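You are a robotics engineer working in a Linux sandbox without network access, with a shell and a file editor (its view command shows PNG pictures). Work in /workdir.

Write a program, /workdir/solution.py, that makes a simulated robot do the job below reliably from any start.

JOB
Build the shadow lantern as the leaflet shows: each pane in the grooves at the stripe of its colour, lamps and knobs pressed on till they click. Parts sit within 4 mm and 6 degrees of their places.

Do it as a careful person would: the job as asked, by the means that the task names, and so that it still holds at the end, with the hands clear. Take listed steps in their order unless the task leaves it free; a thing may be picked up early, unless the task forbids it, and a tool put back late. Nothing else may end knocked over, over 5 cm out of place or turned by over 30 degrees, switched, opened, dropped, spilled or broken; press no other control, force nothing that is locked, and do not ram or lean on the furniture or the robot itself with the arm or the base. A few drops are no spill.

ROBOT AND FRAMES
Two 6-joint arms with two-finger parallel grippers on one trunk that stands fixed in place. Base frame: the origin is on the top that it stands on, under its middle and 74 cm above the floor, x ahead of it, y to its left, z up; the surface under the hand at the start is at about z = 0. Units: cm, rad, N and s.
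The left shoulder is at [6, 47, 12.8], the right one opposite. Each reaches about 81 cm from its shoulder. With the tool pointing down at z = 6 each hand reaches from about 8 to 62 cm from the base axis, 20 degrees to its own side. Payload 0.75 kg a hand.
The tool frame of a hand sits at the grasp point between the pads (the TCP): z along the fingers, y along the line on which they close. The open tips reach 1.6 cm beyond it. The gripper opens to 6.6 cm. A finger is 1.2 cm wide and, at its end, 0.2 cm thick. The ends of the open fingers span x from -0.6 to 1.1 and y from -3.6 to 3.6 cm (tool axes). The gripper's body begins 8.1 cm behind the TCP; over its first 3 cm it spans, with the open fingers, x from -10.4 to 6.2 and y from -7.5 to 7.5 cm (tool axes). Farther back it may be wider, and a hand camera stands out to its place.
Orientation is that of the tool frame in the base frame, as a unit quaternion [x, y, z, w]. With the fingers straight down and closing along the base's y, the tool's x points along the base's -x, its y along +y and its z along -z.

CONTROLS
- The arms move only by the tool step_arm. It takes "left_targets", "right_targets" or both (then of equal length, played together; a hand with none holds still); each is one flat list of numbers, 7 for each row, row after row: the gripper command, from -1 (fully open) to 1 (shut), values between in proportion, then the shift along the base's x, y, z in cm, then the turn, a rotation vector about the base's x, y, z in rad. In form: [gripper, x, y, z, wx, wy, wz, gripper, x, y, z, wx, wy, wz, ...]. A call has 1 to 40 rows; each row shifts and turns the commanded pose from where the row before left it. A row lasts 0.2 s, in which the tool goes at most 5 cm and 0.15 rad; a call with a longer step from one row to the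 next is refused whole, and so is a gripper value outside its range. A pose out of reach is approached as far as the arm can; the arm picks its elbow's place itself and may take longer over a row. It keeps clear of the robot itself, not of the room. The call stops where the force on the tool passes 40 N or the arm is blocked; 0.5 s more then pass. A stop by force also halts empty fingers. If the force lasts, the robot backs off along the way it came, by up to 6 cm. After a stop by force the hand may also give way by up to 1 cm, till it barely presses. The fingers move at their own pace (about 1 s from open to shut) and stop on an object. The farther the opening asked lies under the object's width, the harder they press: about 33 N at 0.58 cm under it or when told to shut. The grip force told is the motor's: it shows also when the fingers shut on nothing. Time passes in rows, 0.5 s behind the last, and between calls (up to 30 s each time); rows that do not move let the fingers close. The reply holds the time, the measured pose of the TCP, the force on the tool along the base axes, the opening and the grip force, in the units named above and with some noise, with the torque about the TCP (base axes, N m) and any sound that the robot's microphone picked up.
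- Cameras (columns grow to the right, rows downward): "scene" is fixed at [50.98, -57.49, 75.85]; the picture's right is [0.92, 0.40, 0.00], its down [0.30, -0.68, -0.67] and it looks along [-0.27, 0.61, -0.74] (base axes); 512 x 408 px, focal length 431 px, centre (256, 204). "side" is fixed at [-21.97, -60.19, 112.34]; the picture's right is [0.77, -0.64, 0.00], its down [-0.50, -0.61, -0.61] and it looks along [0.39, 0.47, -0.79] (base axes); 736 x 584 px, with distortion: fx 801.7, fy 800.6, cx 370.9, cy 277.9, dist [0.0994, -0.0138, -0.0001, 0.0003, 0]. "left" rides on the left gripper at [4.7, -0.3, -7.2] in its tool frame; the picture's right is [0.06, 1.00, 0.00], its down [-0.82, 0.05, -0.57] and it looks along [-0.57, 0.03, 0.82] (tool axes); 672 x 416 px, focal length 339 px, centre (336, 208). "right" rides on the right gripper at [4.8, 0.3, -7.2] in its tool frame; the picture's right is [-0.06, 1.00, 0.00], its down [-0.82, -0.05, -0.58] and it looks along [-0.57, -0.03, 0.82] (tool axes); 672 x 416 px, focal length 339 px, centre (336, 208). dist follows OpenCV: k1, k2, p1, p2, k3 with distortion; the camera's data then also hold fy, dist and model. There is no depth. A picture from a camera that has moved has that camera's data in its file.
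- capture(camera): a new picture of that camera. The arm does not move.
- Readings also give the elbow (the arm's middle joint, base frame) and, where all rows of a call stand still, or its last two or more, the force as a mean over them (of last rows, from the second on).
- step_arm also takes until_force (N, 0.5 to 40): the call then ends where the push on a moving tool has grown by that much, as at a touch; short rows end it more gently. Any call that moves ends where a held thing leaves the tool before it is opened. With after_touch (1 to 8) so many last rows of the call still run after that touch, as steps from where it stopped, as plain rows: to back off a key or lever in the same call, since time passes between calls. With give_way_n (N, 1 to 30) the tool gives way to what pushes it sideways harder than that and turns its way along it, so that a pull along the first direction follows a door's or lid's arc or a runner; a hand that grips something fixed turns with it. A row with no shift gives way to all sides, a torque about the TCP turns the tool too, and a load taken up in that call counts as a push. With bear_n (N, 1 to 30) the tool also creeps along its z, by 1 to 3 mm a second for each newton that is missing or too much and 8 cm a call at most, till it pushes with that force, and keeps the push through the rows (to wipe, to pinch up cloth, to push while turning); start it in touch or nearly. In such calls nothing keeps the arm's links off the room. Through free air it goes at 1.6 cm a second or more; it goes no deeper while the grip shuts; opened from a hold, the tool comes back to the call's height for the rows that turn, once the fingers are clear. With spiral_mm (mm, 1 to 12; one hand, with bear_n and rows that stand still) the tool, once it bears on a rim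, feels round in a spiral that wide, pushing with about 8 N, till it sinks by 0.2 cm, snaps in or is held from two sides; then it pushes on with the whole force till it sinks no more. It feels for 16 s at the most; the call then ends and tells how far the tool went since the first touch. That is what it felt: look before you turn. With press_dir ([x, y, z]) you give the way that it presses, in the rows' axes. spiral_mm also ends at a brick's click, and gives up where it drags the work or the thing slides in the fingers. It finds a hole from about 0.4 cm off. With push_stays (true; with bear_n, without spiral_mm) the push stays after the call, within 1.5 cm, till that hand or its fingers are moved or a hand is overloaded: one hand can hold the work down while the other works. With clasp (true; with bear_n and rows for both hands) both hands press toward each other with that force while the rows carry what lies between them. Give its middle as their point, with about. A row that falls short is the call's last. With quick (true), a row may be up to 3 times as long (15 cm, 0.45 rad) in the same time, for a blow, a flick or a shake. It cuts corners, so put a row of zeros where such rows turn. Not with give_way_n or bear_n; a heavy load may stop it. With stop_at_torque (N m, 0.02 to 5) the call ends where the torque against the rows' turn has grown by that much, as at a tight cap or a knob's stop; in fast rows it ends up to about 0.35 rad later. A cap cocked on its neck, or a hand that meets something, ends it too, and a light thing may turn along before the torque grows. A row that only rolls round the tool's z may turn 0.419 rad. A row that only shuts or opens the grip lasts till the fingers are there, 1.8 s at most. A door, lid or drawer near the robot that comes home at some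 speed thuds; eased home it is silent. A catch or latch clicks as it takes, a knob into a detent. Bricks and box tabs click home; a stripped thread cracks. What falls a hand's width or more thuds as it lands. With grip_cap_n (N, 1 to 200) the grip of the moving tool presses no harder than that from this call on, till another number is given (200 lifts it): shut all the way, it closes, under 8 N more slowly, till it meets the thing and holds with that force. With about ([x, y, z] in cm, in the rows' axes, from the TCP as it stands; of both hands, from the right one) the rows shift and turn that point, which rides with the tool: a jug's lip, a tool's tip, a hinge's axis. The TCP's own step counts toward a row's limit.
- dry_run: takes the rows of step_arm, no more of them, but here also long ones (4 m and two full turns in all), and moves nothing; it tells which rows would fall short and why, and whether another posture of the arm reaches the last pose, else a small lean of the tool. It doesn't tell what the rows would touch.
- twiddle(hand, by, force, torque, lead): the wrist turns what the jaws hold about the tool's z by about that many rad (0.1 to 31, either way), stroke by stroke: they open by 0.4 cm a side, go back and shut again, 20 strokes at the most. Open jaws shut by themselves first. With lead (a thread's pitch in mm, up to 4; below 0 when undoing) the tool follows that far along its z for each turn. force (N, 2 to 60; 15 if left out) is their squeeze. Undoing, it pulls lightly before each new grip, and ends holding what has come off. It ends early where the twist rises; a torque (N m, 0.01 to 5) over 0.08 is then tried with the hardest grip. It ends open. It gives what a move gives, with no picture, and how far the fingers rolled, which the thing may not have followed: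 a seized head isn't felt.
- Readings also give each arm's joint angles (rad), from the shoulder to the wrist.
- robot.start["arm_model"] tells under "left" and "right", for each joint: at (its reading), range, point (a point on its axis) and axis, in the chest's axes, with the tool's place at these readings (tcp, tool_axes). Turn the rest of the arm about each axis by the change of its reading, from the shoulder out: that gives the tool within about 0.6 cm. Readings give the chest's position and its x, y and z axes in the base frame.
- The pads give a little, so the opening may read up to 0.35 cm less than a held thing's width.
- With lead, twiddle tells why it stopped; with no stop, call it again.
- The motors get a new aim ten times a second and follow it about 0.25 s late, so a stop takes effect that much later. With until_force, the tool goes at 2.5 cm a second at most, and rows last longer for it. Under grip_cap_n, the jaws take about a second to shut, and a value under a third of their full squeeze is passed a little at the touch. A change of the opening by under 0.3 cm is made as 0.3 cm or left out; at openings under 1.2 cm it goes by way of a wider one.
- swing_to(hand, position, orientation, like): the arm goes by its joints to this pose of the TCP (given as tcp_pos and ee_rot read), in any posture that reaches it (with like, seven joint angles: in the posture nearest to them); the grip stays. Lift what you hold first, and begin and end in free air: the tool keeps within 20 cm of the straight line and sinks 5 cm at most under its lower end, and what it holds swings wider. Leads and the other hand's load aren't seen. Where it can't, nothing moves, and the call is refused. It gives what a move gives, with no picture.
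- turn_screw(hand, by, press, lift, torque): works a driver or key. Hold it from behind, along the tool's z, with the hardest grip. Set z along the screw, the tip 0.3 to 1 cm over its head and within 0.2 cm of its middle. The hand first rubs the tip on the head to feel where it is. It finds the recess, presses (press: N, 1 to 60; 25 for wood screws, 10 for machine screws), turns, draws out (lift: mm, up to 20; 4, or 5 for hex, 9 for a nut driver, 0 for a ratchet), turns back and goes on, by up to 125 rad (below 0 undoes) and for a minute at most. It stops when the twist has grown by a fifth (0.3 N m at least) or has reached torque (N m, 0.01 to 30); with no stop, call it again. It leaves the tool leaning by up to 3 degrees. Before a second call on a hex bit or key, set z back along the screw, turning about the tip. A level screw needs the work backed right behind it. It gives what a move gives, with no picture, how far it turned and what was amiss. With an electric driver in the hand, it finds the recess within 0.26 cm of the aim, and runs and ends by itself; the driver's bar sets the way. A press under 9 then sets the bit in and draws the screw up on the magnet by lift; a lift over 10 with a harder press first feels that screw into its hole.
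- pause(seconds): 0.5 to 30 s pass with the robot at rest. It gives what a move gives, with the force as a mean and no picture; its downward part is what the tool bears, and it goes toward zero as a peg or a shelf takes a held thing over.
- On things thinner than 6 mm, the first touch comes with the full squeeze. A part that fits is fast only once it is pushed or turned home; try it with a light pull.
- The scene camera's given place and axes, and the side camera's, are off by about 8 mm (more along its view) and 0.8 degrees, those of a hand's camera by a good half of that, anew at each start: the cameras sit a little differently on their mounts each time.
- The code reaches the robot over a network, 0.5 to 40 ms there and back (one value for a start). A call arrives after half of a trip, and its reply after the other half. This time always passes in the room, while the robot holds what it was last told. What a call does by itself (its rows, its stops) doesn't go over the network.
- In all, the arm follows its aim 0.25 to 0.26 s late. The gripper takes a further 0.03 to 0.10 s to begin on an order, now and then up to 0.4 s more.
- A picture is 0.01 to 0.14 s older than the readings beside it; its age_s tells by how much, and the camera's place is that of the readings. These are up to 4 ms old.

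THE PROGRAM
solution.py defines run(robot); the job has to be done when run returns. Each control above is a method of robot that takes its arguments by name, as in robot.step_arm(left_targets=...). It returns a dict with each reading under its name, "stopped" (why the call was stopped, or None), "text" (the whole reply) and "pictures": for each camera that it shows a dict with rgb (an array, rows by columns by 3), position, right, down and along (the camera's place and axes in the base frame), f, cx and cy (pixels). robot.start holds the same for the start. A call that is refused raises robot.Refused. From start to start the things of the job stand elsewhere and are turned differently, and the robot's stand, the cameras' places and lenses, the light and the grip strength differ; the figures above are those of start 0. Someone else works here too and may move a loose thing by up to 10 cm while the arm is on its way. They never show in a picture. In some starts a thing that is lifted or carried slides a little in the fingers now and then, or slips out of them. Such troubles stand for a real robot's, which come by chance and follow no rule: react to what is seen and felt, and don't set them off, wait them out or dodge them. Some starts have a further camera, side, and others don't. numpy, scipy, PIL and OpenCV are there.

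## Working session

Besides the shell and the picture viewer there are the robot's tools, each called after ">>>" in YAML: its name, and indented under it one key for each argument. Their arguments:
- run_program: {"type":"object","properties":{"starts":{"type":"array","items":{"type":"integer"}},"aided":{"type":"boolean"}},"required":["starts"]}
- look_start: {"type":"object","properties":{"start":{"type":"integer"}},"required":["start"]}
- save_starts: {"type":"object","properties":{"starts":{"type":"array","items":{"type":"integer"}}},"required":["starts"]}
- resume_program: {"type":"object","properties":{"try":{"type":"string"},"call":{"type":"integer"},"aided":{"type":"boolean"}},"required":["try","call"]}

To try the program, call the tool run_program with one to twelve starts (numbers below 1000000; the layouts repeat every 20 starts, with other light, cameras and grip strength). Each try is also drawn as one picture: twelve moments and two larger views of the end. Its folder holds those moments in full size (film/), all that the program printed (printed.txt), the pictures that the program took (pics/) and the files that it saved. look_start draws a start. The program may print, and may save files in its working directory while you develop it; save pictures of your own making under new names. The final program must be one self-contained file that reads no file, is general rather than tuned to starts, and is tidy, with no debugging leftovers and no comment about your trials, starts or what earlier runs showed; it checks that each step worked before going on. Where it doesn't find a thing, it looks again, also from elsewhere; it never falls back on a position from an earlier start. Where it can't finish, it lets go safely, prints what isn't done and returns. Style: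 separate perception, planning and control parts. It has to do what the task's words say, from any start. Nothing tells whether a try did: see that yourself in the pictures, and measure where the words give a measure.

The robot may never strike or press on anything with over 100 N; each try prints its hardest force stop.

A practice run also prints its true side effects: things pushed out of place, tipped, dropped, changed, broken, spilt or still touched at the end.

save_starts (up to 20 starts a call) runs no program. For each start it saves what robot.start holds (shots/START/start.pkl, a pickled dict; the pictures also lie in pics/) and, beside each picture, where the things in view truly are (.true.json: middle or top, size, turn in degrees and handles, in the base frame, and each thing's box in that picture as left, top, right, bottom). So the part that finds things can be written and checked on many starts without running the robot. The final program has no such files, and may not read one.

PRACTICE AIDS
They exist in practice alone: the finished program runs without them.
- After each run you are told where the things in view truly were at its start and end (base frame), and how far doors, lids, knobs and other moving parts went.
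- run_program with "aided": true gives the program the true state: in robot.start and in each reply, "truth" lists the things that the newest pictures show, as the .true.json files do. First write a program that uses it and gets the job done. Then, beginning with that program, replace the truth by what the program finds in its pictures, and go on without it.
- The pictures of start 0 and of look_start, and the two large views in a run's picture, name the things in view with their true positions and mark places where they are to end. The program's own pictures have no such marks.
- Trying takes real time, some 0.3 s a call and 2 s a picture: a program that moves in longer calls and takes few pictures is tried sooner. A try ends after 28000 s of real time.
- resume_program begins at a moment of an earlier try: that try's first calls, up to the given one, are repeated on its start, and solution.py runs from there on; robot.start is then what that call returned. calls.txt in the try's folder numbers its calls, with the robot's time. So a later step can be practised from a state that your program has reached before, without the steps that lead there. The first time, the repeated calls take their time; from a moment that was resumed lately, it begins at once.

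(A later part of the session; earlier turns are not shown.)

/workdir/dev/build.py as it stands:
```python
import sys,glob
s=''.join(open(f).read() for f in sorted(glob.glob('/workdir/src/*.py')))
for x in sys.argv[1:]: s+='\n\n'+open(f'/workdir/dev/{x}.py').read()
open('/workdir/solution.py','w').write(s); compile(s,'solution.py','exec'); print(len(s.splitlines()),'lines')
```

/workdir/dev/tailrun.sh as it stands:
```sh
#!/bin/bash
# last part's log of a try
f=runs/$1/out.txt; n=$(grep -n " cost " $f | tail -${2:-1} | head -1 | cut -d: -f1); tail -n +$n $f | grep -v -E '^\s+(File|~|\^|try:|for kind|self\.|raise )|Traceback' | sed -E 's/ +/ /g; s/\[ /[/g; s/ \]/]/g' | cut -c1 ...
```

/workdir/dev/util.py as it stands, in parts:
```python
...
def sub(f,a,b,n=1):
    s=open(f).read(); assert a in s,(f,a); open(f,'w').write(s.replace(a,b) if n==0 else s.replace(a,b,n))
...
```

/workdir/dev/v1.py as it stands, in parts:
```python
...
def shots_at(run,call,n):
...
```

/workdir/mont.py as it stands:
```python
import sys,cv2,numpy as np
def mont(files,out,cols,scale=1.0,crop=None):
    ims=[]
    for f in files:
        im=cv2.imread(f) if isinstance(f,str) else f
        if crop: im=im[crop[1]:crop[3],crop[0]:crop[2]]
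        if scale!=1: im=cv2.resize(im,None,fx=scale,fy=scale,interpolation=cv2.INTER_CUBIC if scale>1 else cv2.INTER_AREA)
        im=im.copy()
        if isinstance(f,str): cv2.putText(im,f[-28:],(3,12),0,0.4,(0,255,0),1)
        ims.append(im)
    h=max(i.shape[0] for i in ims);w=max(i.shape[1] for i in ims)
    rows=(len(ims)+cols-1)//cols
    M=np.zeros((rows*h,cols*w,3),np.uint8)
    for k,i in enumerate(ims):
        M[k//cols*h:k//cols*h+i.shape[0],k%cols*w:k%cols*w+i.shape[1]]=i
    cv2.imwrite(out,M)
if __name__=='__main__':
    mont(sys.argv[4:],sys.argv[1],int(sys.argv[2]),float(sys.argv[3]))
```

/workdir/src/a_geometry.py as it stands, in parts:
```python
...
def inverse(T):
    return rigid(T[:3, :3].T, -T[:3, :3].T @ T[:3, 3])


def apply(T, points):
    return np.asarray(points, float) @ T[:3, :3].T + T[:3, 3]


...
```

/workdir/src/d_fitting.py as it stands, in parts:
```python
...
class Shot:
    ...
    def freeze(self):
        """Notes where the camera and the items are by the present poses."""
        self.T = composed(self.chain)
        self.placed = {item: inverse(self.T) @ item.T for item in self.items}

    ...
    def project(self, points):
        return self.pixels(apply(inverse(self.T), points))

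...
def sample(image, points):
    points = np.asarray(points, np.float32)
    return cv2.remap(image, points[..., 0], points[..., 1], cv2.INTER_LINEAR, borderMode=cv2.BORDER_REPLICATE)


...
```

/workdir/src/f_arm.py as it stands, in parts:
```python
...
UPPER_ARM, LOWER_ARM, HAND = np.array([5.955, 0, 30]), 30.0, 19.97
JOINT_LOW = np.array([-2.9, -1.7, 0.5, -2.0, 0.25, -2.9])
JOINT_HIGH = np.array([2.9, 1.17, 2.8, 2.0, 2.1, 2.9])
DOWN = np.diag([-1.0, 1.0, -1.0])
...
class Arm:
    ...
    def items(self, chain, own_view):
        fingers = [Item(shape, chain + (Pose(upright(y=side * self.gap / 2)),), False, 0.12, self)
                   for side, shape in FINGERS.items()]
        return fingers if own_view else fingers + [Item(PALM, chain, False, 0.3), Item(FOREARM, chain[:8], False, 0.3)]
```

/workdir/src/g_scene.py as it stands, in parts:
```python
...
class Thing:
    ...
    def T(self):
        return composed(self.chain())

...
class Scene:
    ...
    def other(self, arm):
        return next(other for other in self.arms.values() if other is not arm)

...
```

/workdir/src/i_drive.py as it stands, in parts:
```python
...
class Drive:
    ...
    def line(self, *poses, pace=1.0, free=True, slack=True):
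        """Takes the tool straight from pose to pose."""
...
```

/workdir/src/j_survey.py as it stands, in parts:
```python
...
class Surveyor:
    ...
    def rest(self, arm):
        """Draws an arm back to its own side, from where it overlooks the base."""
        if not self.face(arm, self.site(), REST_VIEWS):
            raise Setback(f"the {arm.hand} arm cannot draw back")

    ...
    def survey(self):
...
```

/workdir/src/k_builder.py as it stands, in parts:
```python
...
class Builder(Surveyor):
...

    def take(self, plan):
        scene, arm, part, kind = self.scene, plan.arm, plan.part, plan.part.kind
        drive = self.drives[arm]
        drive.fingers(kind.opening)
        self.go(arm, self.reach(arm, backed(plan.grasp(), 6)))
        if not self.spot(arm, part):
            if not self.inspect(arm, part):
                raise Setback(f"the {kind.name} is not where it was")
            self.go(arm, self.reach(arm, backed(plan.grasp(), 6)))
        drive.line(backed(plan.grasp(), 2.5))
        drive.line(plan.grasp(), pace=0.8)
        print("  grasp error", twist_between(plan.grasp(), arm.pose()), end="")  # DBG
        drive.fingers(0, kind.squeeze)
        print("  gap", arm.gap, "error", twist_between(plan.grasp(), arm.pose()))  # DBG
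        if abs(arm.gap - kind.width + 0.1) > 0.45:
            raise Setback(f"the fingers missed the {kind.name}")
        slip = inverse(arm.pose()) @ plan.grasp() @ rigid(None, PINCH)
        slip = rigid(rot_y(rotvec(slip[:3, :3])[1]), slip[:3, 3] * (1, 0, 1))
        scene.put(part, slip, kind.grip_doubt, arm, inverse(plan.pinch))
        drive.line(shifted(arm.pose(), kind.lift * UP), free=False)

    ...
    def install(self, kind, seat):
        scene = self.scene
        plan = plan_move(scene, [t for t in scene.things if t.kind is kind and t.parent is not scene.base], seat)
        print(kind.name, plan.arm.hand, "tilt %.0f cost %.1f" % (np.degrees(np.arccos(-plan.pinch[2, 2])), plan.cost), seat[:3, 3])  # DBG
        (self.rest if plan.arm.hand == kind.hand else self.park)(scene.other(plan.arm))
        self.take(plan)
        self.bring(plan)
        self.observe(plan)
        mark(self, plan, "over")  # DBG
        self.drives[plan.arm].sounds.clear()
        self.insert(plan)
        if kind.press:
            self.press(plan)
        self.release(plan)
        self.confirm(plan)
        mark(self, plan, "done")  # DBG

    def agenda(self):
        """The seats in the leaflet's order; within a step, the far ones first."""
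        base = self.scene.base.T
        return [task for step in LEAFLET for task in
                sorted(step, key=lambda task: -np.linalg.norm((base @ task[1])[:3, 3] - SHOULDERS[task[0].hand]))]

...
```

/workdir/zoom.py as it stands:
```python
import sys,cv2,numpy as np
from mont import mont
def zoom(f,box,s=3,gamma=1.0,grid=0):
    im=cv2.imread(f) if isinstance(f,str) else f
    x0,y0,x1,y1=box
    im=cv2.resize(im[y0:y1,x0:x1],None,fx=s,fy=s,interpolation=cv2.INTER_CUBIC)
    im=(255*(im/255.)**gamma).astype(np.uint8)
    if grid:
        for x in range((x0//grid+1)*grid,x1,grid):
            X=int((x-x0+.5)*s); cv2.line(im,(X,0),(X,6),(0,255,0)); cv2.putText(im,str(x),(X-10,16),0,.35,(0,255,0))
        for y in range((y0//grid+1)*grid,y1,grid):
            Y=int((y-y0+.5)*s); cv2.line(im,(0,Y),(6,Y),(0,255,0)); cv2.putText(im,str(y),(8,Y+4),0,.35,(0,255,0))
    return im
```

```bash
cd /workdir; python3 - <<'E'
import sys; sys.path[:0]=['dev']
from util import *
sub('src/f_arm.py','JOINT_HIGH = np.array([2.9, ','JOINT_HIGH = np.array([1.78, ')
sub('src/f_arm.py','JOINT_LOW = ','# The swing stops short, so that the right arm can always fold back past the cabinet.\nJOINT_LOW = ')
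sub('src/k_builder.py','''        (self.rest if plan.arm.hand == kind.hand else self.park)(scene.other(plan.arm))
''','''        self.make_room(plan)
''')
sub('src/k_builder.py','''    def take(self, plan):''','''    def make_room(self, plan):
        """Takes the idle arm out of the way; the working one goes first where it hems that one in."""
        withdraw = self.rest if plan.arm.hand == plan.part.kind.hand else self.park
        try:
            withdraw(self.scene.other(plan.arm))
        except Setback:
            self.rest(plan.arm)
            withdraw(self.scene.other(plan.arm))

    def take(self, plan):''')
E
cat > dev/x_exp.py <<'E'
@experiment
def run(robot):
    n=int(_os.getcwd().split('start')[-1]) if 'start' in _os.getcwd() else 0; print(_os.getcwd())
    job=Builder(robot); job.survey(); A=job.agenda()
    for kind,seat in {0:A,1:A[5:],2:A[5:9]+A[13:]}[n//100%10]: job.install(kind,seat)
E
export OMP_NUM_THREADS=1 OPENBLAS_NUM_THREADS=1; (python3 dev/t7.py 4 12 > /tmp/t7a.txt 2>&1 &  python3 dev/t7.py 16 17 > /tmp/t7b.txt 2>&1; wait); cat /tmp/t7a.txt /tmp/t7b.txt | cut -c1-360; python3 dev/build.py harness x_exp
```

```text
4 [19.1 -6.3] -92 la2:.03 la2:.03 sp2:.03 dr2:.03 va2:.04 po3:.02 po3:.03 po2:.02 po2:.03 ye3:.04 re3:.04 re3:.04 ye3:.04 to2:.05 kn2:.04 kn2:.04 kn2:.03 kn2:.03 38
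12 [28.1 -4.3] -102 la2:.02 la2:.02 sp2:.02 dr2:.03 va3:.03 po3:.02 po2:.04!!!! po2:.03 po1:.06 ye3:.05 re3:.04 re3:.05 ye3:.05 to2:.05 kn2:.03 kn2:.04 kn2:.03 kn2:.03 38
16 [22.3 -0.4] -18 la2:.03 la2:.03 sp2:.02 dr2:.03 va2:.04 po3:.03 po2:.02 po2:.03 po2:.03 re3:.04 ye3:.04 ye2:.05 re4:.04 to2:.05 kn2:.04 kn2:.04 kn2:.04 kn2:.03 36
17 [16.1  0.5] -83 la2:.03 la2:.03 sp2:.02 dr2:.03 va2:.04 po2:.02 po2:.02 po2:.05 po2:.03 ye3:.04 re3:.04 re3:.04 ye3:.04 to2:.05 kn2:.04 kn2:.04 kn2:.04 kn2:.04 36
1842 lines
```

>>> run_program:
  starts: [100,105,208,211]
  aided: true

```text
start 100: the program ran to its end; ended at 1010 s after 476 calls; force stops 0; side effects: none; picture: runs/026_start100/film.png
truly, at the start (base frame, cm): lantern base middle [31.1, -4.4, 1.9], turned 171.0 degrees; bamboo spindle middle [37.0, -34.5, 7.2], turned -90.0 degrees; picture drum middle [28.0, -34.5, 3.9], turned -90.0 degrees; vane wheel middle [19.0, -33.5, 1.7], turned -90.0 degrees; lantern post middle [39.5, 25.0, 8.2], turned -90.0 degrees; lantern post middle [39.5, 20.0, 8.2], turned -90.0 degrees; lantern post middle [39.5, 15.0, 8.2], turned -90.0 degrees; lantern post middle [39.5, 10.0, 8.2], turned -90.0 degrees; red lantern pane middle [24.9, -23.0, 6.1], turned -90.0 degrees; yellow lantern pane middle [29.9, -23.0, 6.1], turned -90.0 degrees; red lantern pane middle [34.9, -23.0, 6.1], turned -90.0 degrees; yellow lantern pane middle [39.9, -23.0, 6.1], turned -90.0 degrees; lantern top frame middle [24.5, 12.8, 1.6], turned -90.0 degrees; little lamp middle [18.0, -19.0, 1.8], turned -90.0 degrees; little lamp middle [18.0, -23.5, 1.8], turned -90.0 degrees; gold knob middle [18.5, 26.0, 1.7], turned -90.0 degrees
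truly, at the end (base frame, cm): lantern base middle [31.1, -4.4, 1.9], turned 171.0 degrees; bamboo spindle middle [37.3, -34.4, 7.2], turned -91.0 degrees; picture drum middle [28.3, -34.3, 3.9], turned -91.0 degrees; vane wheel middle [19.3, -33.2, 1.7], turned -91.0 degrees; lantern post middle [35.1, -10.0, 8.1], turned -99.0 degrees; lantern post middle [27.0, 1.2, 8.1], turned 171.0 degrees; lantern post middle [36.7, -0.4, 8.1], turned -99.0 degrees; lantern post middle [25.5, -8.5, 8.1], turned -99.0 degrees; red lantern pane middle [31.9, 0.4, 7.8], turned 171.0 degrees; yellow lantern pane middle [35.9, -5.2, 7.8], turned -99.0 degrees; red lantern pane middle [30.3, -9.3, 7.8], turned 171.0 degrees; yellow lantern pane middle [26.2, -3.7, 7.8], turned -99.0 degrees; lantern top frame middle [31.1, -4.5, 13.8], turned -99.0 degrees; little lamp middle [18.5, -18.7, 1.8], turned -91.0 degrees; little lamp middle [18.4, -23.2, 1.8], turned -91.0 degrees; gold knob middle [25.5, -8.5, 15.5], turned -96.0 degrees
time 1230.911191701889

start 105: the program ran to its end; ended at 540 s after 227 calls; force stops 0; side effects: none; picture: runs/026_start105/film.png
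truly, at the start (base frame, cm): lantern base middle [20.4, -4.8, 1.9], turned -89.0 degrees; bamboo spindle middle [37.1, -34.8, 7.2], turned -89.0 degrees; picture drum middle [28.1, -35.0, 3.9], turned -89.0 degrees; vane wheel middle [19.1, -34.1, 1.7], turned -89.0 degrees; lantern post middle [39.5, 25.0, 8.2], turned -90.0 degrees; lantern post middle [39.5, 20.0, 8.2], turned -90.0 degrees; lantern post middle [39.5, 15.0, 8.2], turned -90.0 degrees; lantern post middle [39.5, 10.0, 8.2], turned -90.0 degrees; red lantern pane middle [24.8, -23.5, 6.1], turned -89.0 degrees; yellow lantern pane middle [29.8, -23.4, 6.1], turned -89.0 degrees; red lantern pane middle [34.8, -23.3, 6.1], turned -89.0 degrees; yellow lantern pane middle [39.8, -23.2, 6.1], turned -89.0 degrees; lantern top frame middle [24.5, 12.8, 1.6], turned -90.0 degrees; little lamp middle [17.8, -19.7, 1.8], turned -89.0 degrees; little lamp middle [17.9, -24.2, 1.8], turned -89.0 degrees; gold knob middle [18.5, 26.0, 1.7], turned -90.0 degrees
truly, at the end (base frame, cm): lantern base middle [20.4, -4.9, 1.9], turned -89.0 degrees; bamboo spindle middle [36.7, -35.1, 7.2], turned -89.0 degrees; picture drum middle [27.7, -35.2, 3.9], turned -89.0 degrees; vane wheel middle [18.7, -34.3, 1.7], turned -89.0 degrees; lantern post middle [25.4, -9.6, 8.1], turned -179.0 degrees; lantern post middle [15.4, -0.1, 8.1], turned -179.0 degrees; lantern post middle [25.2, 0.2, 8.1], turned -90.0 degrees; lantern post middle [15.7, -9.9, 8.1], turned -89.0 degrees; red lantern pane middle [20.2, 0.0, 7.8], turned -179.0 degrees; yellow lantern pane middle [29.5, -23.6, 6.1], turned -89.0 degrees; red lantern pane middle [25.3, -4.8, 7.8], turned -88.0 degrees; yellow lantern pane middle [39.4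, -23.5, 6.1], turned -89.0 degrees; lantern top frame middle [24.5, 12.9, 1.6], turned -90.0 degrees; little lamp middle [17.5, -19.8, 1.8], turned -89.0 degrees; little lamp middle [17.5, -24.3, 1.8], turned -89.0 degrees; gold knob middle [18.4, 26.1, 1.7], turned -90.0 degrees
time 671.6889419555664

start 208: the program ran to its end; ended at 739 s after 348 calls; force stops 0; side effects: none; picture: runs/026_start208/film.png
truly, at the start (base frame, cm): lantern base middle [30.6, 0.2, 1.9], turned -8.0 degrees; bamboo spindle middle [42.0, -29.5, 7.2], turned -90.0 degrees; picture drum middle [33.0, -29.5, 3.9], turned -90.0 degrees; vane wheel middle [24.0, -28.5, 1.7], turned -90.0 degrees; lantern post middle [44.5, 30.0, 8.2], turned -90.0 degrees; lantern post middle [44.5, 25.0, 8.2], turned -90.0 degrees; lantern post middle [44.5, 20.0, 8.2], turned -90.0 degrees; lantern post middle [44.5, 15.0, 8.2], turned -90.0 degrees; red lantern pane middle [29.9, -18.0, 6.1], turned -90.0 degrees; yellow lantern pane middle [34.9, -18.0, 6.1], turned -90.0 degrees; red lantern pane middle [39.9, -18.0, 6.1], turned -90.0 degrees; yellow lantern pane middle [44.9, -18.0, 6.1], turned -90.0 degrees; lantern top frame middle [29.5, 17.8, 1.6], turned -90.0 degrees; little lamp middle [23.0, -14.0, 1.8], turned -90.0 degrees; little lamp middle [23.0, -18.5, 1.8], turned -90.0 degrees; gold knob middle [23.5, 31.0, 1.7], turned -90.0 degrees
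truly, at the end (base frame, cm): lantern base middle [30.6, 0.2, 1.9], turned -8.0 degrees; bamboo spindle middle [42.0, -29.5, 7.2], turned -90.0 degrees; picture drum middle [33.0, -29.5, 3.9], turned -90.0 degrees; vane wheel middle [24.0, -28.5, 1.7], turned -90.0 degrees; lantern post middle [34.8, -5.3, 8.1], turned 172.0 degrees; lantern post middle [26.4, 5.7, 8.1], turned 172.0 degrees; lantern post middle [36.1, 4.4, 8.1], turned -98.0 degrees; lantern post middle [25.1, -4.0, 8.1], turned -98.0 degrees; red lantern pane middle [29.9, -18.0, 6.1], turned -90.0 degrees; yellow lantern pane middle [34.9, -18.0, 6.1], turned -90.0 degrees; red lantern pane middle [39.9, -18.0, 6.1], turned -90.0 degrees; yellow lantern pane middle [44.9, -18.0, 6.1], turned -90.0 degrees; lantern top frame middle [30.6, 0.2, 13.8], turned -8.0 degrees; little lamp middle [23.0, -14.0, 1.8], turned -90.0 degrees; little lamp middle [23.0, -18.5, 1.8], turned -90.0 degrees; gold knob middle [26.4, 5.7, 15.5], turned -116.0 degrees
time 905.2679381370544

start 211: the program ran to its end; ended at 646 s after 290 calls; force stops 0; side effects: none; picture: runs/026_start211/film.png
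truly, at the start (base frame, cm): lantern base middle [22.1, -0.6, 1.9], turned -98.0 degrees; bamboo spindle middle [36.3, -30.2, 7.2], turned -92.0 degrees; picture drum middle [27.3, -30.0, 3.9], turned -92.0 degrees; vane wheel middle [18.3, -28.7, 1.7], turned -92.0 degrees; lantern post middle [39.4, 29.5, 8.2], turned -92.0 degrees; lantern post middle [39.1, 24.5, 8.2], turned -92.0 degrees; lantern post middle [38.9, 19.5, 8.2], turned -92.0 degrees; lantern post middle [38.7, 14.5, 8.2], turned -92.0 degrees; red lantern pane middle [24.5, -18.4, 6.1], turned -92.0 degrees; yellow lantern pane middle [29.5, -18.5, 6.1], turned -92.0 degrees; red lantern pane middle [34.5, -18.6, 6.1], turned -92.0 degrees; yellow lantern pane middle [39.5, -18.8, 6.1], turned -92.0 degrees; lantern top frame middle [23.8, 17.9, 1.6], turned -92.0 degrees; little lamp middle [17.7, -14.2, 1.8], turned -92.0 degrees; little lamp middle [17.6, -18.7, 1.8], turned -92.0 degrees; gold knob middle [18.4, 31.4, 1.7], turned -92.0 degrees
truly, at the end (base frame, cm): lantern base middle [22.1, -0.6, 1.9], turned -98.0 degrees; bamboo spindle middle [36.3, -30.2, 7.2], turned -92.0 degrees; picture drum middle [27.3, -30.0, 3.9], turned -92.0 degrees; vane wheel middle [18.3, -28.7, 1.7], turned -92.0 degrees; lantern post middle [18.0, 4.9, 8.1], turned 172.0 degrees; lantern post middle [27.6, 3.6, 8.1], turned -98.0 degrees; lantern post middle [16.6, -4.8, 8.1], turned -98.0 degrees; lantern post middle [26.2, -6.1, 8.1], turned -98.0 degrees; red lantern pane middle [24.5, -18.4, 6.1], turned -92.0 degrees; yellow lantern pane middle [29.5, -18.5, 6.1], turned -92.0 degrees; red lantern pane middle [34.5, -18.6, 6.1], turned -92.0 degrees; yellow lantern pane middle [39.5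, -18.8, 6.1], turned -92.0 degrees; lantern top frame middle [22.1, -0.6, 13.8], turned -98.0 degrees; little lamp middle [17.7, -14.2, 1.8], turned -92.0 degrees; little lamp middle [17.6, -18.7, 1.8], turned -92.0 degrees; gold knob middle [18.0, 4.9, 15.5], turned -131.0 degrees
time 757.2765431404114
```

```bash
cd /workdir; cat dev/sum.py; python3 dev/sum.py 026; head -40 runs/026_start105/out.txt | cut -c1-220; dev/tailrun.sh 026_start105 3 200
```

```text
import sys,glob,re
for d in sorted(glob.glob(f'/workdir/runs/{sys.argv[1]}*')):
    try: L=open(d+'/out.txt').read().split('\n')
    except OSError: continue
    out=[]
    for l in L:
        if ' cost ' in l: out.append([l.split()[0][:3]+('*' if 0 else ''),0,''])
        elif out and l.startswith('   peck'): out[-1][1]+=1
        elif out and l.startswith('    push'): out[-1][2]='/'+l.split()[1]
        elif l.startswith('!!'): out.append(['['+l[3:70]+']','',''])
    last=[l for l in L if l.strip()][-1]
    print(d.split('/')[-1],' '.join(f'{a}{b}{c}' for a,b,c in out),'|',last[:90] if not last.startswith('  ==') else 'END')
026_start100 pos1 pos2 pos1 pos1 red2 yel1 yel1 red1 top5 kno1/15 kno1/15 kno1/25 kno1/15 | END
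026_start105 pos2 pos1 pos2 pos1 yel1 red1 | <run_path>.Setback: the red pane is not seen at its seat
026_start208 pos1 pos1 pos1 pos1 top1 kno1/15 kno1/30 kno9/25 kno1/20 | END
026_start211 pos1 pos1 pos2 pos1 top1 kno1/20 kno1/15 kno3/25 kno1/20 | END
/workdir/runs/026_start105
right fingers [ 0.99 93.  ]
    base [22.2 -6.4] 0.44 0.96 395
right fingers [ 0.87 93.  ]
right base [  0.9 365. ]
right fingers [ 0.97 93.  ]
right base [  0.92 422.  ]
    pane rack [ 32.7 -23.2] 0.69 0.86 1066
       [('yellow pane', array([  0.79, 224.  ])), ('yellow pane', array([  0.95, 198.  ])), ('red pane', array([  1., 138.])), ('yellow pane', array([  0.9, 146. ]))]
    spindle block [ 37.6 -35. ] 0.62 0.93 250
       [('spindle', array([  0.93, 174.  ]))]
    drum [ 28.6 -35. ] 0.44 0.87 423
    vane wheel [ 19.6 -34. ] 0.76 0.9 188
    lamp [ 18.4 -24. ] 0.7 0.91 84
    lamp [ 18.1 -19.5] 0.69 0.93 83
left fingers [ 0.91 96.  ]
left base [  0.96 482.  ]
left fingers [ 0.91 96.  ]
left base [  0.95 401.  ]
left fingers [ 1. 96.]
left base [  0.95 377.  ]
    post rack [39.8 17.8] 0.62 0.93 2304
       [('post', array([  0.98, 376.  ])), ('post', array([  0.95, 513.  ])), ('post', array([  0.96, 508.  ])), ('post', array([  0.95, 434.  ]))]
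    top frame [24.6 12.8] 0.76 0.94 680
    knob [18.7 26.2] 0.82 0.94 86
    knob [24.7 21.7] 0.82 0.83 84
    knob [18.7 21.7] 0.82 0.93 74
    knob [24.7 26.2] 0.8 0.88 73
post left tilt 25 cost 0.5 [-4.91 -4.91  0.6 ]
  spot post [[0.0, 0.0], [1.0, 18.0], [0.96, 141.0], [0.97, 145.0], [0.99, 125.0]] [39.653 25.292  8.139]
  grasp error [ 0.021  0.014  0.056  0.001  0.004 -0.003]  gap 1.7 error [ 0.011  0.014  0.052  0.001  0.003 -0.003]
  look left [[0.88, 153.0], [1.0, 18.0]] doubt 0.095 grip [-0.16   0.013  0.147 -0.001  0.023  0.001] off [ 0.2  2.7  3.4 35.   1.4 -1.7]
  look right [[0.94, 249.0], [0.91, 391.0]] doubt 0.045 grip [-0.128  0.012  0.104 -0.003  0.006  0.   ] off [ 0.6  0.8  5.  18.2 -1.8  3.1]
  look right [[0.97, 253.0], [0.91, 451.0]] doubt 0.035 grip [-0.132  0.012  0.109 -0.003  0.006 -0.001] off [ 0.6  0.6  5.3 17.6 -2.7  5.3]
  == over call 45 clock 169.4 true [([25.5, -9.6, 10.3], [2.8, 17.8], -179.0, 1)] mine [25.782 -9.6   10.298] base [([20.4, -4.8, 1.9], -89.0)] [20.701 -4.733 -0.041] drag [ 2. 12.  5.  2.  2.  3.]
   peck 0 [0. 0.]    hover [-0.6  0.3 -0.2]
      sink 0.22 [ 0.9 -0.8 -0.  -6.4  0.3  3.3] F [ 0.4 -0.3  1.8]
      sink 0.30 [ 0.5 -0.8 -0.3 -5.6 -0.4 -0.4] F [0.6 0.6 0.9]
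   peck 1 [-0.  0.]    hover [ 0.6 -0.4  1.9]    hover [ 0.5  0.6 -1.7]
      sink 0.22 [-0.1 -0.1 -2.9 -2.5  1.3  2.5] F [ 0.6 -1.3  1.7]
post left tilt 0 cost 0.0 [4.91 4.91 0.6]
 spot post [[0.94, 113.0], [0.97, 103.0]] [39.64 20.403 8.161]
 grasp error [0.018 0.057 0.057 -0.004 0.002 0.006] gap 1.73 error [0.012 0.06 0.051 -0.004 0.002 -0.001]
 look left [[0.84, 181.0], [1.0, 247.0]] doubt 0.030 grip [-0.056 0.009 0.011 0.011 0.001 0.003] off [-1.3 -1.1 8.7 0.2 13. -5.2]
 look right [[0.78, 147.0], [0.93, 229.0]] doubt 0.037 grip [-0.076 0.009 0.03 0.011 0.002 0.004] off [-2.1 -0.9 9.4 3.4 16.6 -6.6]
 == over call 141 clock 371.6 true [([15.3, -0.2, 10.7], [3.3, 18.2], -178.0, 1)] mine [15.54 -0.094 10.739] base [([20.4, -4.8, 1.9], -89.0)] [20.646 -4.763 -0.028] drag [3. 14. 7. 3. 3. 2.]
 peck 0 [0. 0.] hover [0.3 0.6 1.7]
 sink 0.22 [-0. 0.9 -1.8 -1.1 1.1 3.1] F [0.2 -0.8 1.2]
 sink 0.48 [0.1 0.5 -5.8 1.2 1.6 -3.4] F [0.4 -0.9 1.7]
 sink 0.93 [-0.1 1. -10.6 1.4 1.5 3.] F [0.3 -1.7 1.6]
 sink 1.70 [-0.1 1.5 -16.8 0.7 1.6 -3.6] F [-0.4 -0.7 1.3]
 sink 2.05 [0.1 -0.3 -17.4 -5.8 0.6 -0.] F [0.4 -2.4 11.7]
 confirm 0.9 304 [-0.048 0.022 0.115 0.002 0. 0.]
 == done call 153 clock 386.9 true [([15.4, 0.0, 8.1], [0.6, 15.5], -178.0, 0)] mine [15.657 0.046 8.113] base [([20.4, -4.8, 1.9], -89.0)] [20.677 -4.783 -0.033] drag [3. 13. 7. 3. 4. 4.]
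yellow pane right tilt 20 cost 0.7 [4.91 0. 2.4]
 spot yellow pane [[0.97, 31.0], [0.38, 84.0], [1.0, 71.0], [0.85, 80.0], [1.0, 38.0]] [25.134 -23.512 5.867]
 spot yellow pane [[1.0, 93.0], [0.81, 69.0], [0.64, 28.0], [0.71, 34.0], [0.81, 39.0]] [25.161 -23.535 5.892]
 grasp error [0.068 0.13 -0.022 0. 0.003 -0.001] gap 0.19 error [0.097 0.094 -0.034 0.001 0.003 -0.003]
 look right [[0.71, 48.0], [1.0, 119.0], [1.0, 32.0], [0.0, 0.0]] doubt 0.302 grip [-0.087 -0.012 -0.002 -0.005 -0.054 -0.] off [0.2 2. 5.3 -0.8 -40.7 10.6]
 look left [[0.87, 121.0], [0.89, 112.0], [0.96, 139.0], [0.96, 190.0]] doubt 0.066 grip [-0.108 -0.014 -0.12 -0.002 -0.022 -0.] off [-1.9 1.5 7.5 -3.8 -10.1 -1.2]
 look left [[0.35, 80.0], [0.83, 113.0], [0.98, 199.0], [0.94, 158.0]] doubt 0.076 grip [-0.109 -0.015 -0.121 -0.002 -0.022 -0.] off [-1.7 1.1 8.5 -2.9 -9.5 -3.5]
 look left [[0.67, 99.0], [0.81, 95.0], [1.0, 194.0], [0.9, 124.0]] doubt 0.054 grip [-0.118 -0.016 -0.119 0.001 -0.016 -0.001] off [-2.1 0.9 8.8 -5.5 -4.8 -5.9]
 == over call 174 clock 441.0 true [([20.0, 0.1, 19.3], [14.0, 24.7], -179.0, 0)] mine [20.279 0.26 19.441] base [([20.4, -4.8, 1.9], -89.0)] [20.658 -4.778 -0.029] drag [3. 10. 5. 3. 4. 14.]
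 peck 0 [0. 0.] hover [-0.1 -0.8 -0.9]
 sink 0.22 [-1. -0. -3.2 8.8 3.9 -7.7] F [0.3 7. 1.9]
 sink 0.62 [-0.2 -1.1 -7.9 0.9 2.3 3.9] F [0.9 4.1 1.8]
 sink 1.26 [-0.4 -1.4 -14. -0.8 3.4 -4.8] F [1.2 2.7 2.1]
 sink 2.24 [-0.2 -0.7 -26.9 0.2 2.6 -8.] F [1.1 6.6 1.7]
 sink 4.19 [-0.3 -1.5 -41. 6.4 2. -10.1] F [1.2 6.3 1.1]
 sink 5.60 [0.2 -2.1 -55. 7.5 -0. -14.6] F [0.4 1. 2.3]
 sink 7.00 [0. -2.5 -67.4 6. 1.2 -1.] F [-0.2 2.4 2.5]
 sink 8.24 [-1. -1.9 -80.4 14.7 3. -12.4] F [-0.1 1.8 1.1]
 sink 9.54 [-1.1 -2.3 -93.7 9.7 3.3 -1.4] F [-0.4 1. 0.8]
 sink 10.87 [-1.4 -1.8 -104.8 19.7 3. -7.1] F [0. 1.8 2.2]
 sink 11.13 [-1.1 -2.3 -107.4 13.3 2.2 -5.5] F [-0.3 -2.8 0.1]
 sink 11.13 [-1.1 -2.2 -107.5 13.1 2.1 -5.5] F [0. 0.9 1.5]
 confirm 0.77 44 [0.042 -0. -0.048 -0.002 0.009 0.002]
 == done call 193 clock 469.6 true [([20.4, 0.1, 7.8], [2.4, 13.1], -179.0, 0)] mine [20.528 0.059 7.633] base [([20.4, -4.9, 1.9], -89.0)] [20.649 -4.759 -0.031] drag [3. 12. 14. 3. 7. 11.]
red pane right tilt 10 cost 0.1 [-0. -4.91 2.4]
 spot red pane [[1.0, 46.0], [0.99, 58.0], [1.0, 83.0], [1.0, 56.0]] [34.897 -23.51 6.026]
 grasp error [0.102 0.023 -0.092 -0.004 0.005 0.002] gap 0.22 error [0.083 -0.043 -0.089 -0. 0.005 0.006]
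 look right [[0.79, 51.0], [1.0, 108.0], [0.55, 40.0], [0.0, 0.0]] doubt 0.319 grip [-0.192 -0.007 0.049 0.001 0.009 0.002] off [-3.2 -3.7 11.4 -17.2 3.7 1.]
 look left [[0.94, 89.0], [1.0, 4.0], [0.9, 120.0], [0.96, 140.0]] doubt 0.066 grip [-0.173 0.006 0.132 -0.005 -0.004 0.001] off [-3. -1.4 11.5 -1.6 7.3 -2.2]
 look left [[0.89, 96.0], [0.98, 57.0], [0.78, 138.0], [0.99, 205.0]] doubt 0.045 grip [-0.217 0.006 0.154 -0.002 -0. 0.002] off [-2.8 -0.9 11.8 -3.9 3.4 -0.4]
 == over call 209 clock 512.2 true [([25.0, -4.8, 19.7], [14.3, 25.0], -89.0, 0)] mine [25.363 -4.649 19.743] base [([20.4, -4.9, 1.9], -89.0)] [20.696 -4.726 -0.024] drag [1. 13. 9. 2. 7. 11.]
 peck 0 [0. 0.] hover [-0.8 0.6 0.5] hover [0.1 0.3 -0.6]
 sink 0.22 [0.1 0.1 -1.2 1.1 -1.9 -4.] F [1.2 3.3 1.7]
 sink 0.42 [-0.2 1.4 -5.8 4. -1.2 2.] F [0.3 0.7 -0.2]
 sink 0.93 [-0.4 1.4 -12.3 2.3 0.7 -4.3] F [1.5 3.5 0.8]
 sink 1.96 [-0.6 0.8 -19.7 3.7 0. 3.1] F [2.7 5.2 1.2]
 sink 3.15 [-1.2 0.1 -36. 1. 2.4 -5.9] F [2.3 4.6 1.9]
 sink 5.10 [-1.3 -1.1 -52.6 -0.4 2.2 -3.4] F [-0.3 0.1 1.]
 sink 6.76 [-0.9 -1.2 -67.8 -1.9 2.1 -3.1] F [0.7 0.4 1.4]
 sink 8.28 [-0.9 -1.9 -83.1 -2. 0.4 -2.9] F [0.8 2.2 2.]
 sink 9.81 [-1.9 -1.4 -97.1 6.7 0.9 2.9] F [1.7 1.1 2.5]
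 sink 11.13 [-0.8 -0.8 -107. 10.3 -6. -2.4] F [-0.5 0.2 9.1]
 confirm 0.34 67 [0. 0. 0. 0. 0. 0.]
<run_path>.Setback: the red pane is not seen at its seat
```

```bash
cd /workdir; cat > dev/lastpics.py <<'E'
from util import *
fs=sorted(glob.glob(f'runs/{sys.argv[1]}/pics/*.png')); n=int(sys.argv[2]); skip=int(sys.argv[3]) if len(sys.argv)>3 else 0
fs=fs[len(fs)-n-skip:len(fs)-skip]; print(fs); mont([cv2.imread(f) for f in fs],'v/a.png',2)
E
python3 dev/lastpics.py 026_start105 4
```

```text
['runs/026_start105/pics/239_left.png', 'runs/026_start105/pics/242_left.png', 'runs/026_start105/pics/260_left.png', 'runs/026_start105/pics/261_right.png']
```

View /workdir/v/a.png

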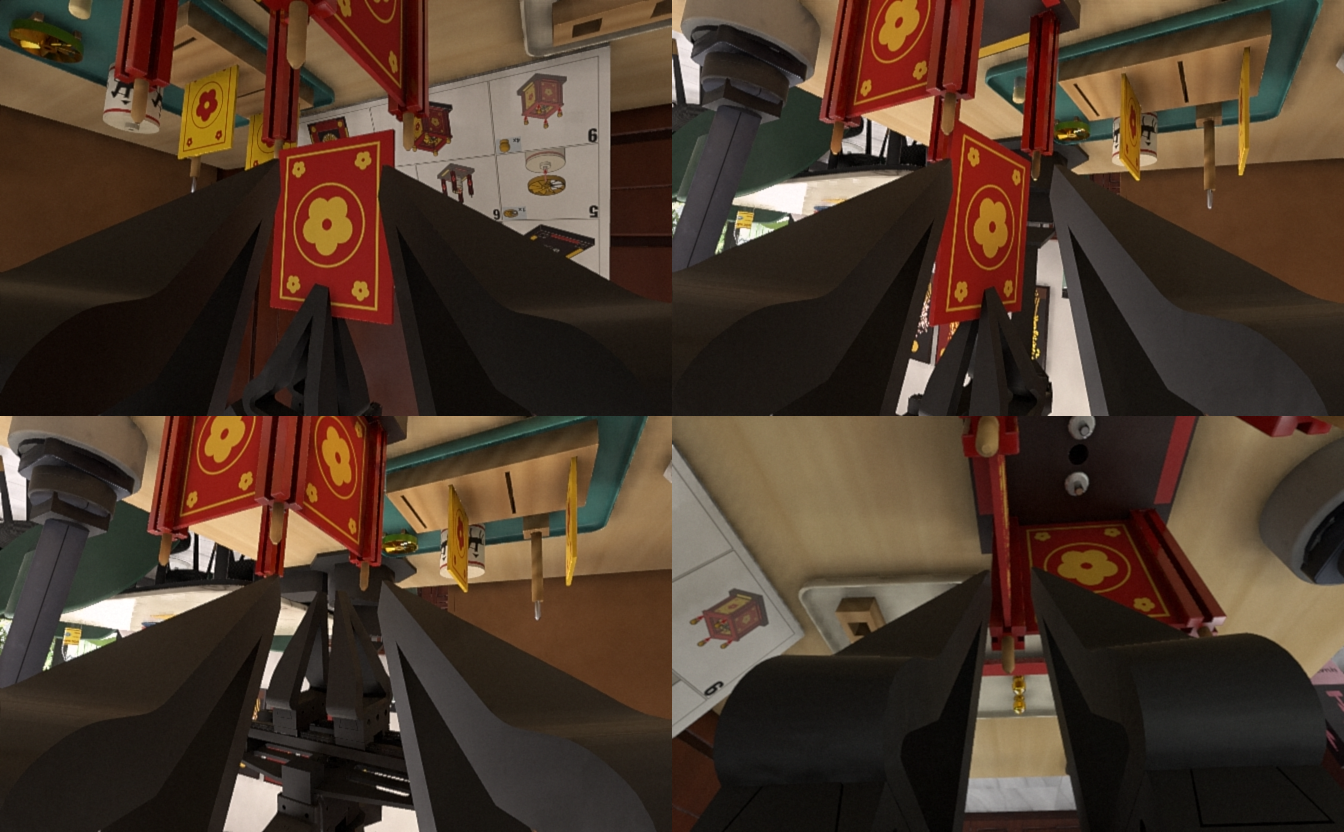

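```bash
cd /workdir; cat > dev/p3.py <<'E'
from v1 import *
import v1; globals().update({k:v for k,v in vars(v1).items() if k!='__name__'})
import __main__
for k in ('Builder','Scene','Arm','Drive','Belief','Pose','Thing','Plan'): setattr(__main__,k,getattr(v1,k))
ims=[]
for run,call,n in [('026_start105',209,2)]+[('026_start100',int(c),2) for c in sys.argv[1:]]:
    job,plan,shots=shots_at(run,call,n); T=plan.part.T
    for s in shots:
        s.freeze(); side=np.sign(apply(inverse(T),s.T[:3,3])[0])
        Y,Z=np.meshgrid(np.arange(-5,5,.025),np.arange(11.5,-.5,-.025)); P=np.dstack([0*Y+side*.145,Y,Z])
        im=sample(s.rgb,s.project(apply(T,P)))[...,::-1].astype(np.uint8).copy()
        for y in range(-4,5): cv2.line(im,((y+5)*40,0),((y+5)*40,12),(0,255,0))
        for z in range(0,12): cv2.line(im,(0,int((11.5-z)*40)),(12,int((11.5-z)*40)),(0,255,0))
        ims.append(im); g=im[...,1].astype(float)/(im[...,2]+5.)
        def peaks(v,x,sg):
            v=sg*(v-np.median(v)); out=[]
            for i in range(8,len(v)-8):
                if v[i]==v[i-8:i+8].max() and v[i]>.12: w=(v[i-6:i+7]-v[i]/3).clip(0); out.append((round(float((w*x[i-6:i+7]).sum()/w.sum()),2),round(float(v[i-8:i+9].clip(0).sum()*.025/.65),2)))
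            return out
        sg=1 if 'red' in plan.part.kind.name else -1
        print(plan.part.kind.name,'across',peaks(g[238:256].mean(0),Y[0],sg),'up',peaks(g[:,192:208].mean(1),Z[:,0],sg))
mont(ims,'v/a.png',4)
E
grep "== over" runs/026_start100/out.txt | cut -c1-30 | sed -n 5,8p
```

```text
  == over call 166 clock 433.9
  == over call 202 clock 504.8
  == over call 238 clock 580.1
  == over call 276 clock 656.1
```

```bash
cd /workdir; python3 dev/p3.py 202 238 276
```

```text
red pane across [(-3.52, 0.02), (-2.65, 0.02), (-1.33, 0.14), (-1.03, 0.14), (-0.8, 0.14), (0.5, 0.13), (1.2, 0.14), (1.47, 0.13), (2.48, 0.02), (3.35, 0.02), (4.01, 0.05), (4.74, 0.06)] up [(10.28, 0.11), (9.9, 0.12), (9.7, 0.12), (9.33, 0.11), (7.71, 0.02), (6.86, 0.12), (6.58, 0.15), (6.35, 0.15), (6.03, 0.15), (5.7, 0.11), (4.45, 0.15), (4.2, 0.15), (3.91, 0.13), (2.65, 0.02), (0.5, 0.02)]
red pane across [(-1.35, 0.13), (-0.5, 0.13), (0.68, 0.14), (1.3, 0.14), (1.62, 0.14), (2.65, 0.02), (3.52, 0.03), (4.61, 0.12)] up [(10.95, 0.15), (10.07, 0.07), (9.53, 0.1), (9.2, 0.09), (6.77, 0.1), (6.47, 0.11), (6.15, 0.11), (4.4, 0.12), (3.96, 0.1)]
yellow pane across [(-1.15, 0.32), (-0.63, 0.31), (0.82, 0.33), (1.08, 0.33), (3.45, 0.04)] up [(7.71, 0.05), (6.58, 0.36), (6.35, 0.36), (6.0, 0.36), (4.57, 0.35), (4.03, 0.36), (2.66, 0.05), (0.54, 0.06)]
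yellow pane across [(-1.27, 0.26), (0.95, 0.27)] up [(10.51, 0.08), (10.07, 0.17), (9.65, 0.19), (9.16, 0.05), (7.83, 0.03), (6.67, 0.23), (6.4, 0.24), (5.97, 0.25), (5.77, 0.21), (4.27, 0.26), (2.72, 0.03), (0.51, 0.03)]
yellow pane across [(-1.65, 0.1), (-0.35, 0.1)] up [(5.82, 0.14), (4.77, 0.1), (3.97, 0.09)]
yellow pane across [(-4.55, 0.15), (-1.13, 0.31), (-0.75, 0.31), (0.77, 0.32), (1.02, 0.31), (1.45, 0.31), (2.57, 0.02), (3.43, 0.03), (4.66, 0.1)] up [(7.8, 0.05), (6.92, 0.32), (6.6, 0.36), (6.17, 0.36), (5.82, 0.31), (4.71, 0.33), (4.33, 0.37), (4.05, 0.34), (2.74, 0.05), (0.62, 0.07)]
red pane across [(-1.3, 0.09), (-1.07, 0.1), (-0.83, 0.1), (0.58, 0.08), (1.2, 0.09)] up [(11.29, 1.27), (10.67, 0.15), (10.21, 0.17), (9.77, 0.16), (9.55, 0.16), (7.8, 0.03), (6.9, 0.16), (6.57, 0.16), (6.1, 0.17), (5.81, 0.15), (4.5, 0.16), (4.25, 0.16), (4.0, 0.16), (2.72, 0.03), (0.59, 0.04)]
red pane across [] up [(10.17, 0.06), (7.82, 0.03), (6.05, 0.17), (4.7, 0.16), (4.38, 0.15), (4.08, 0.15)]
```

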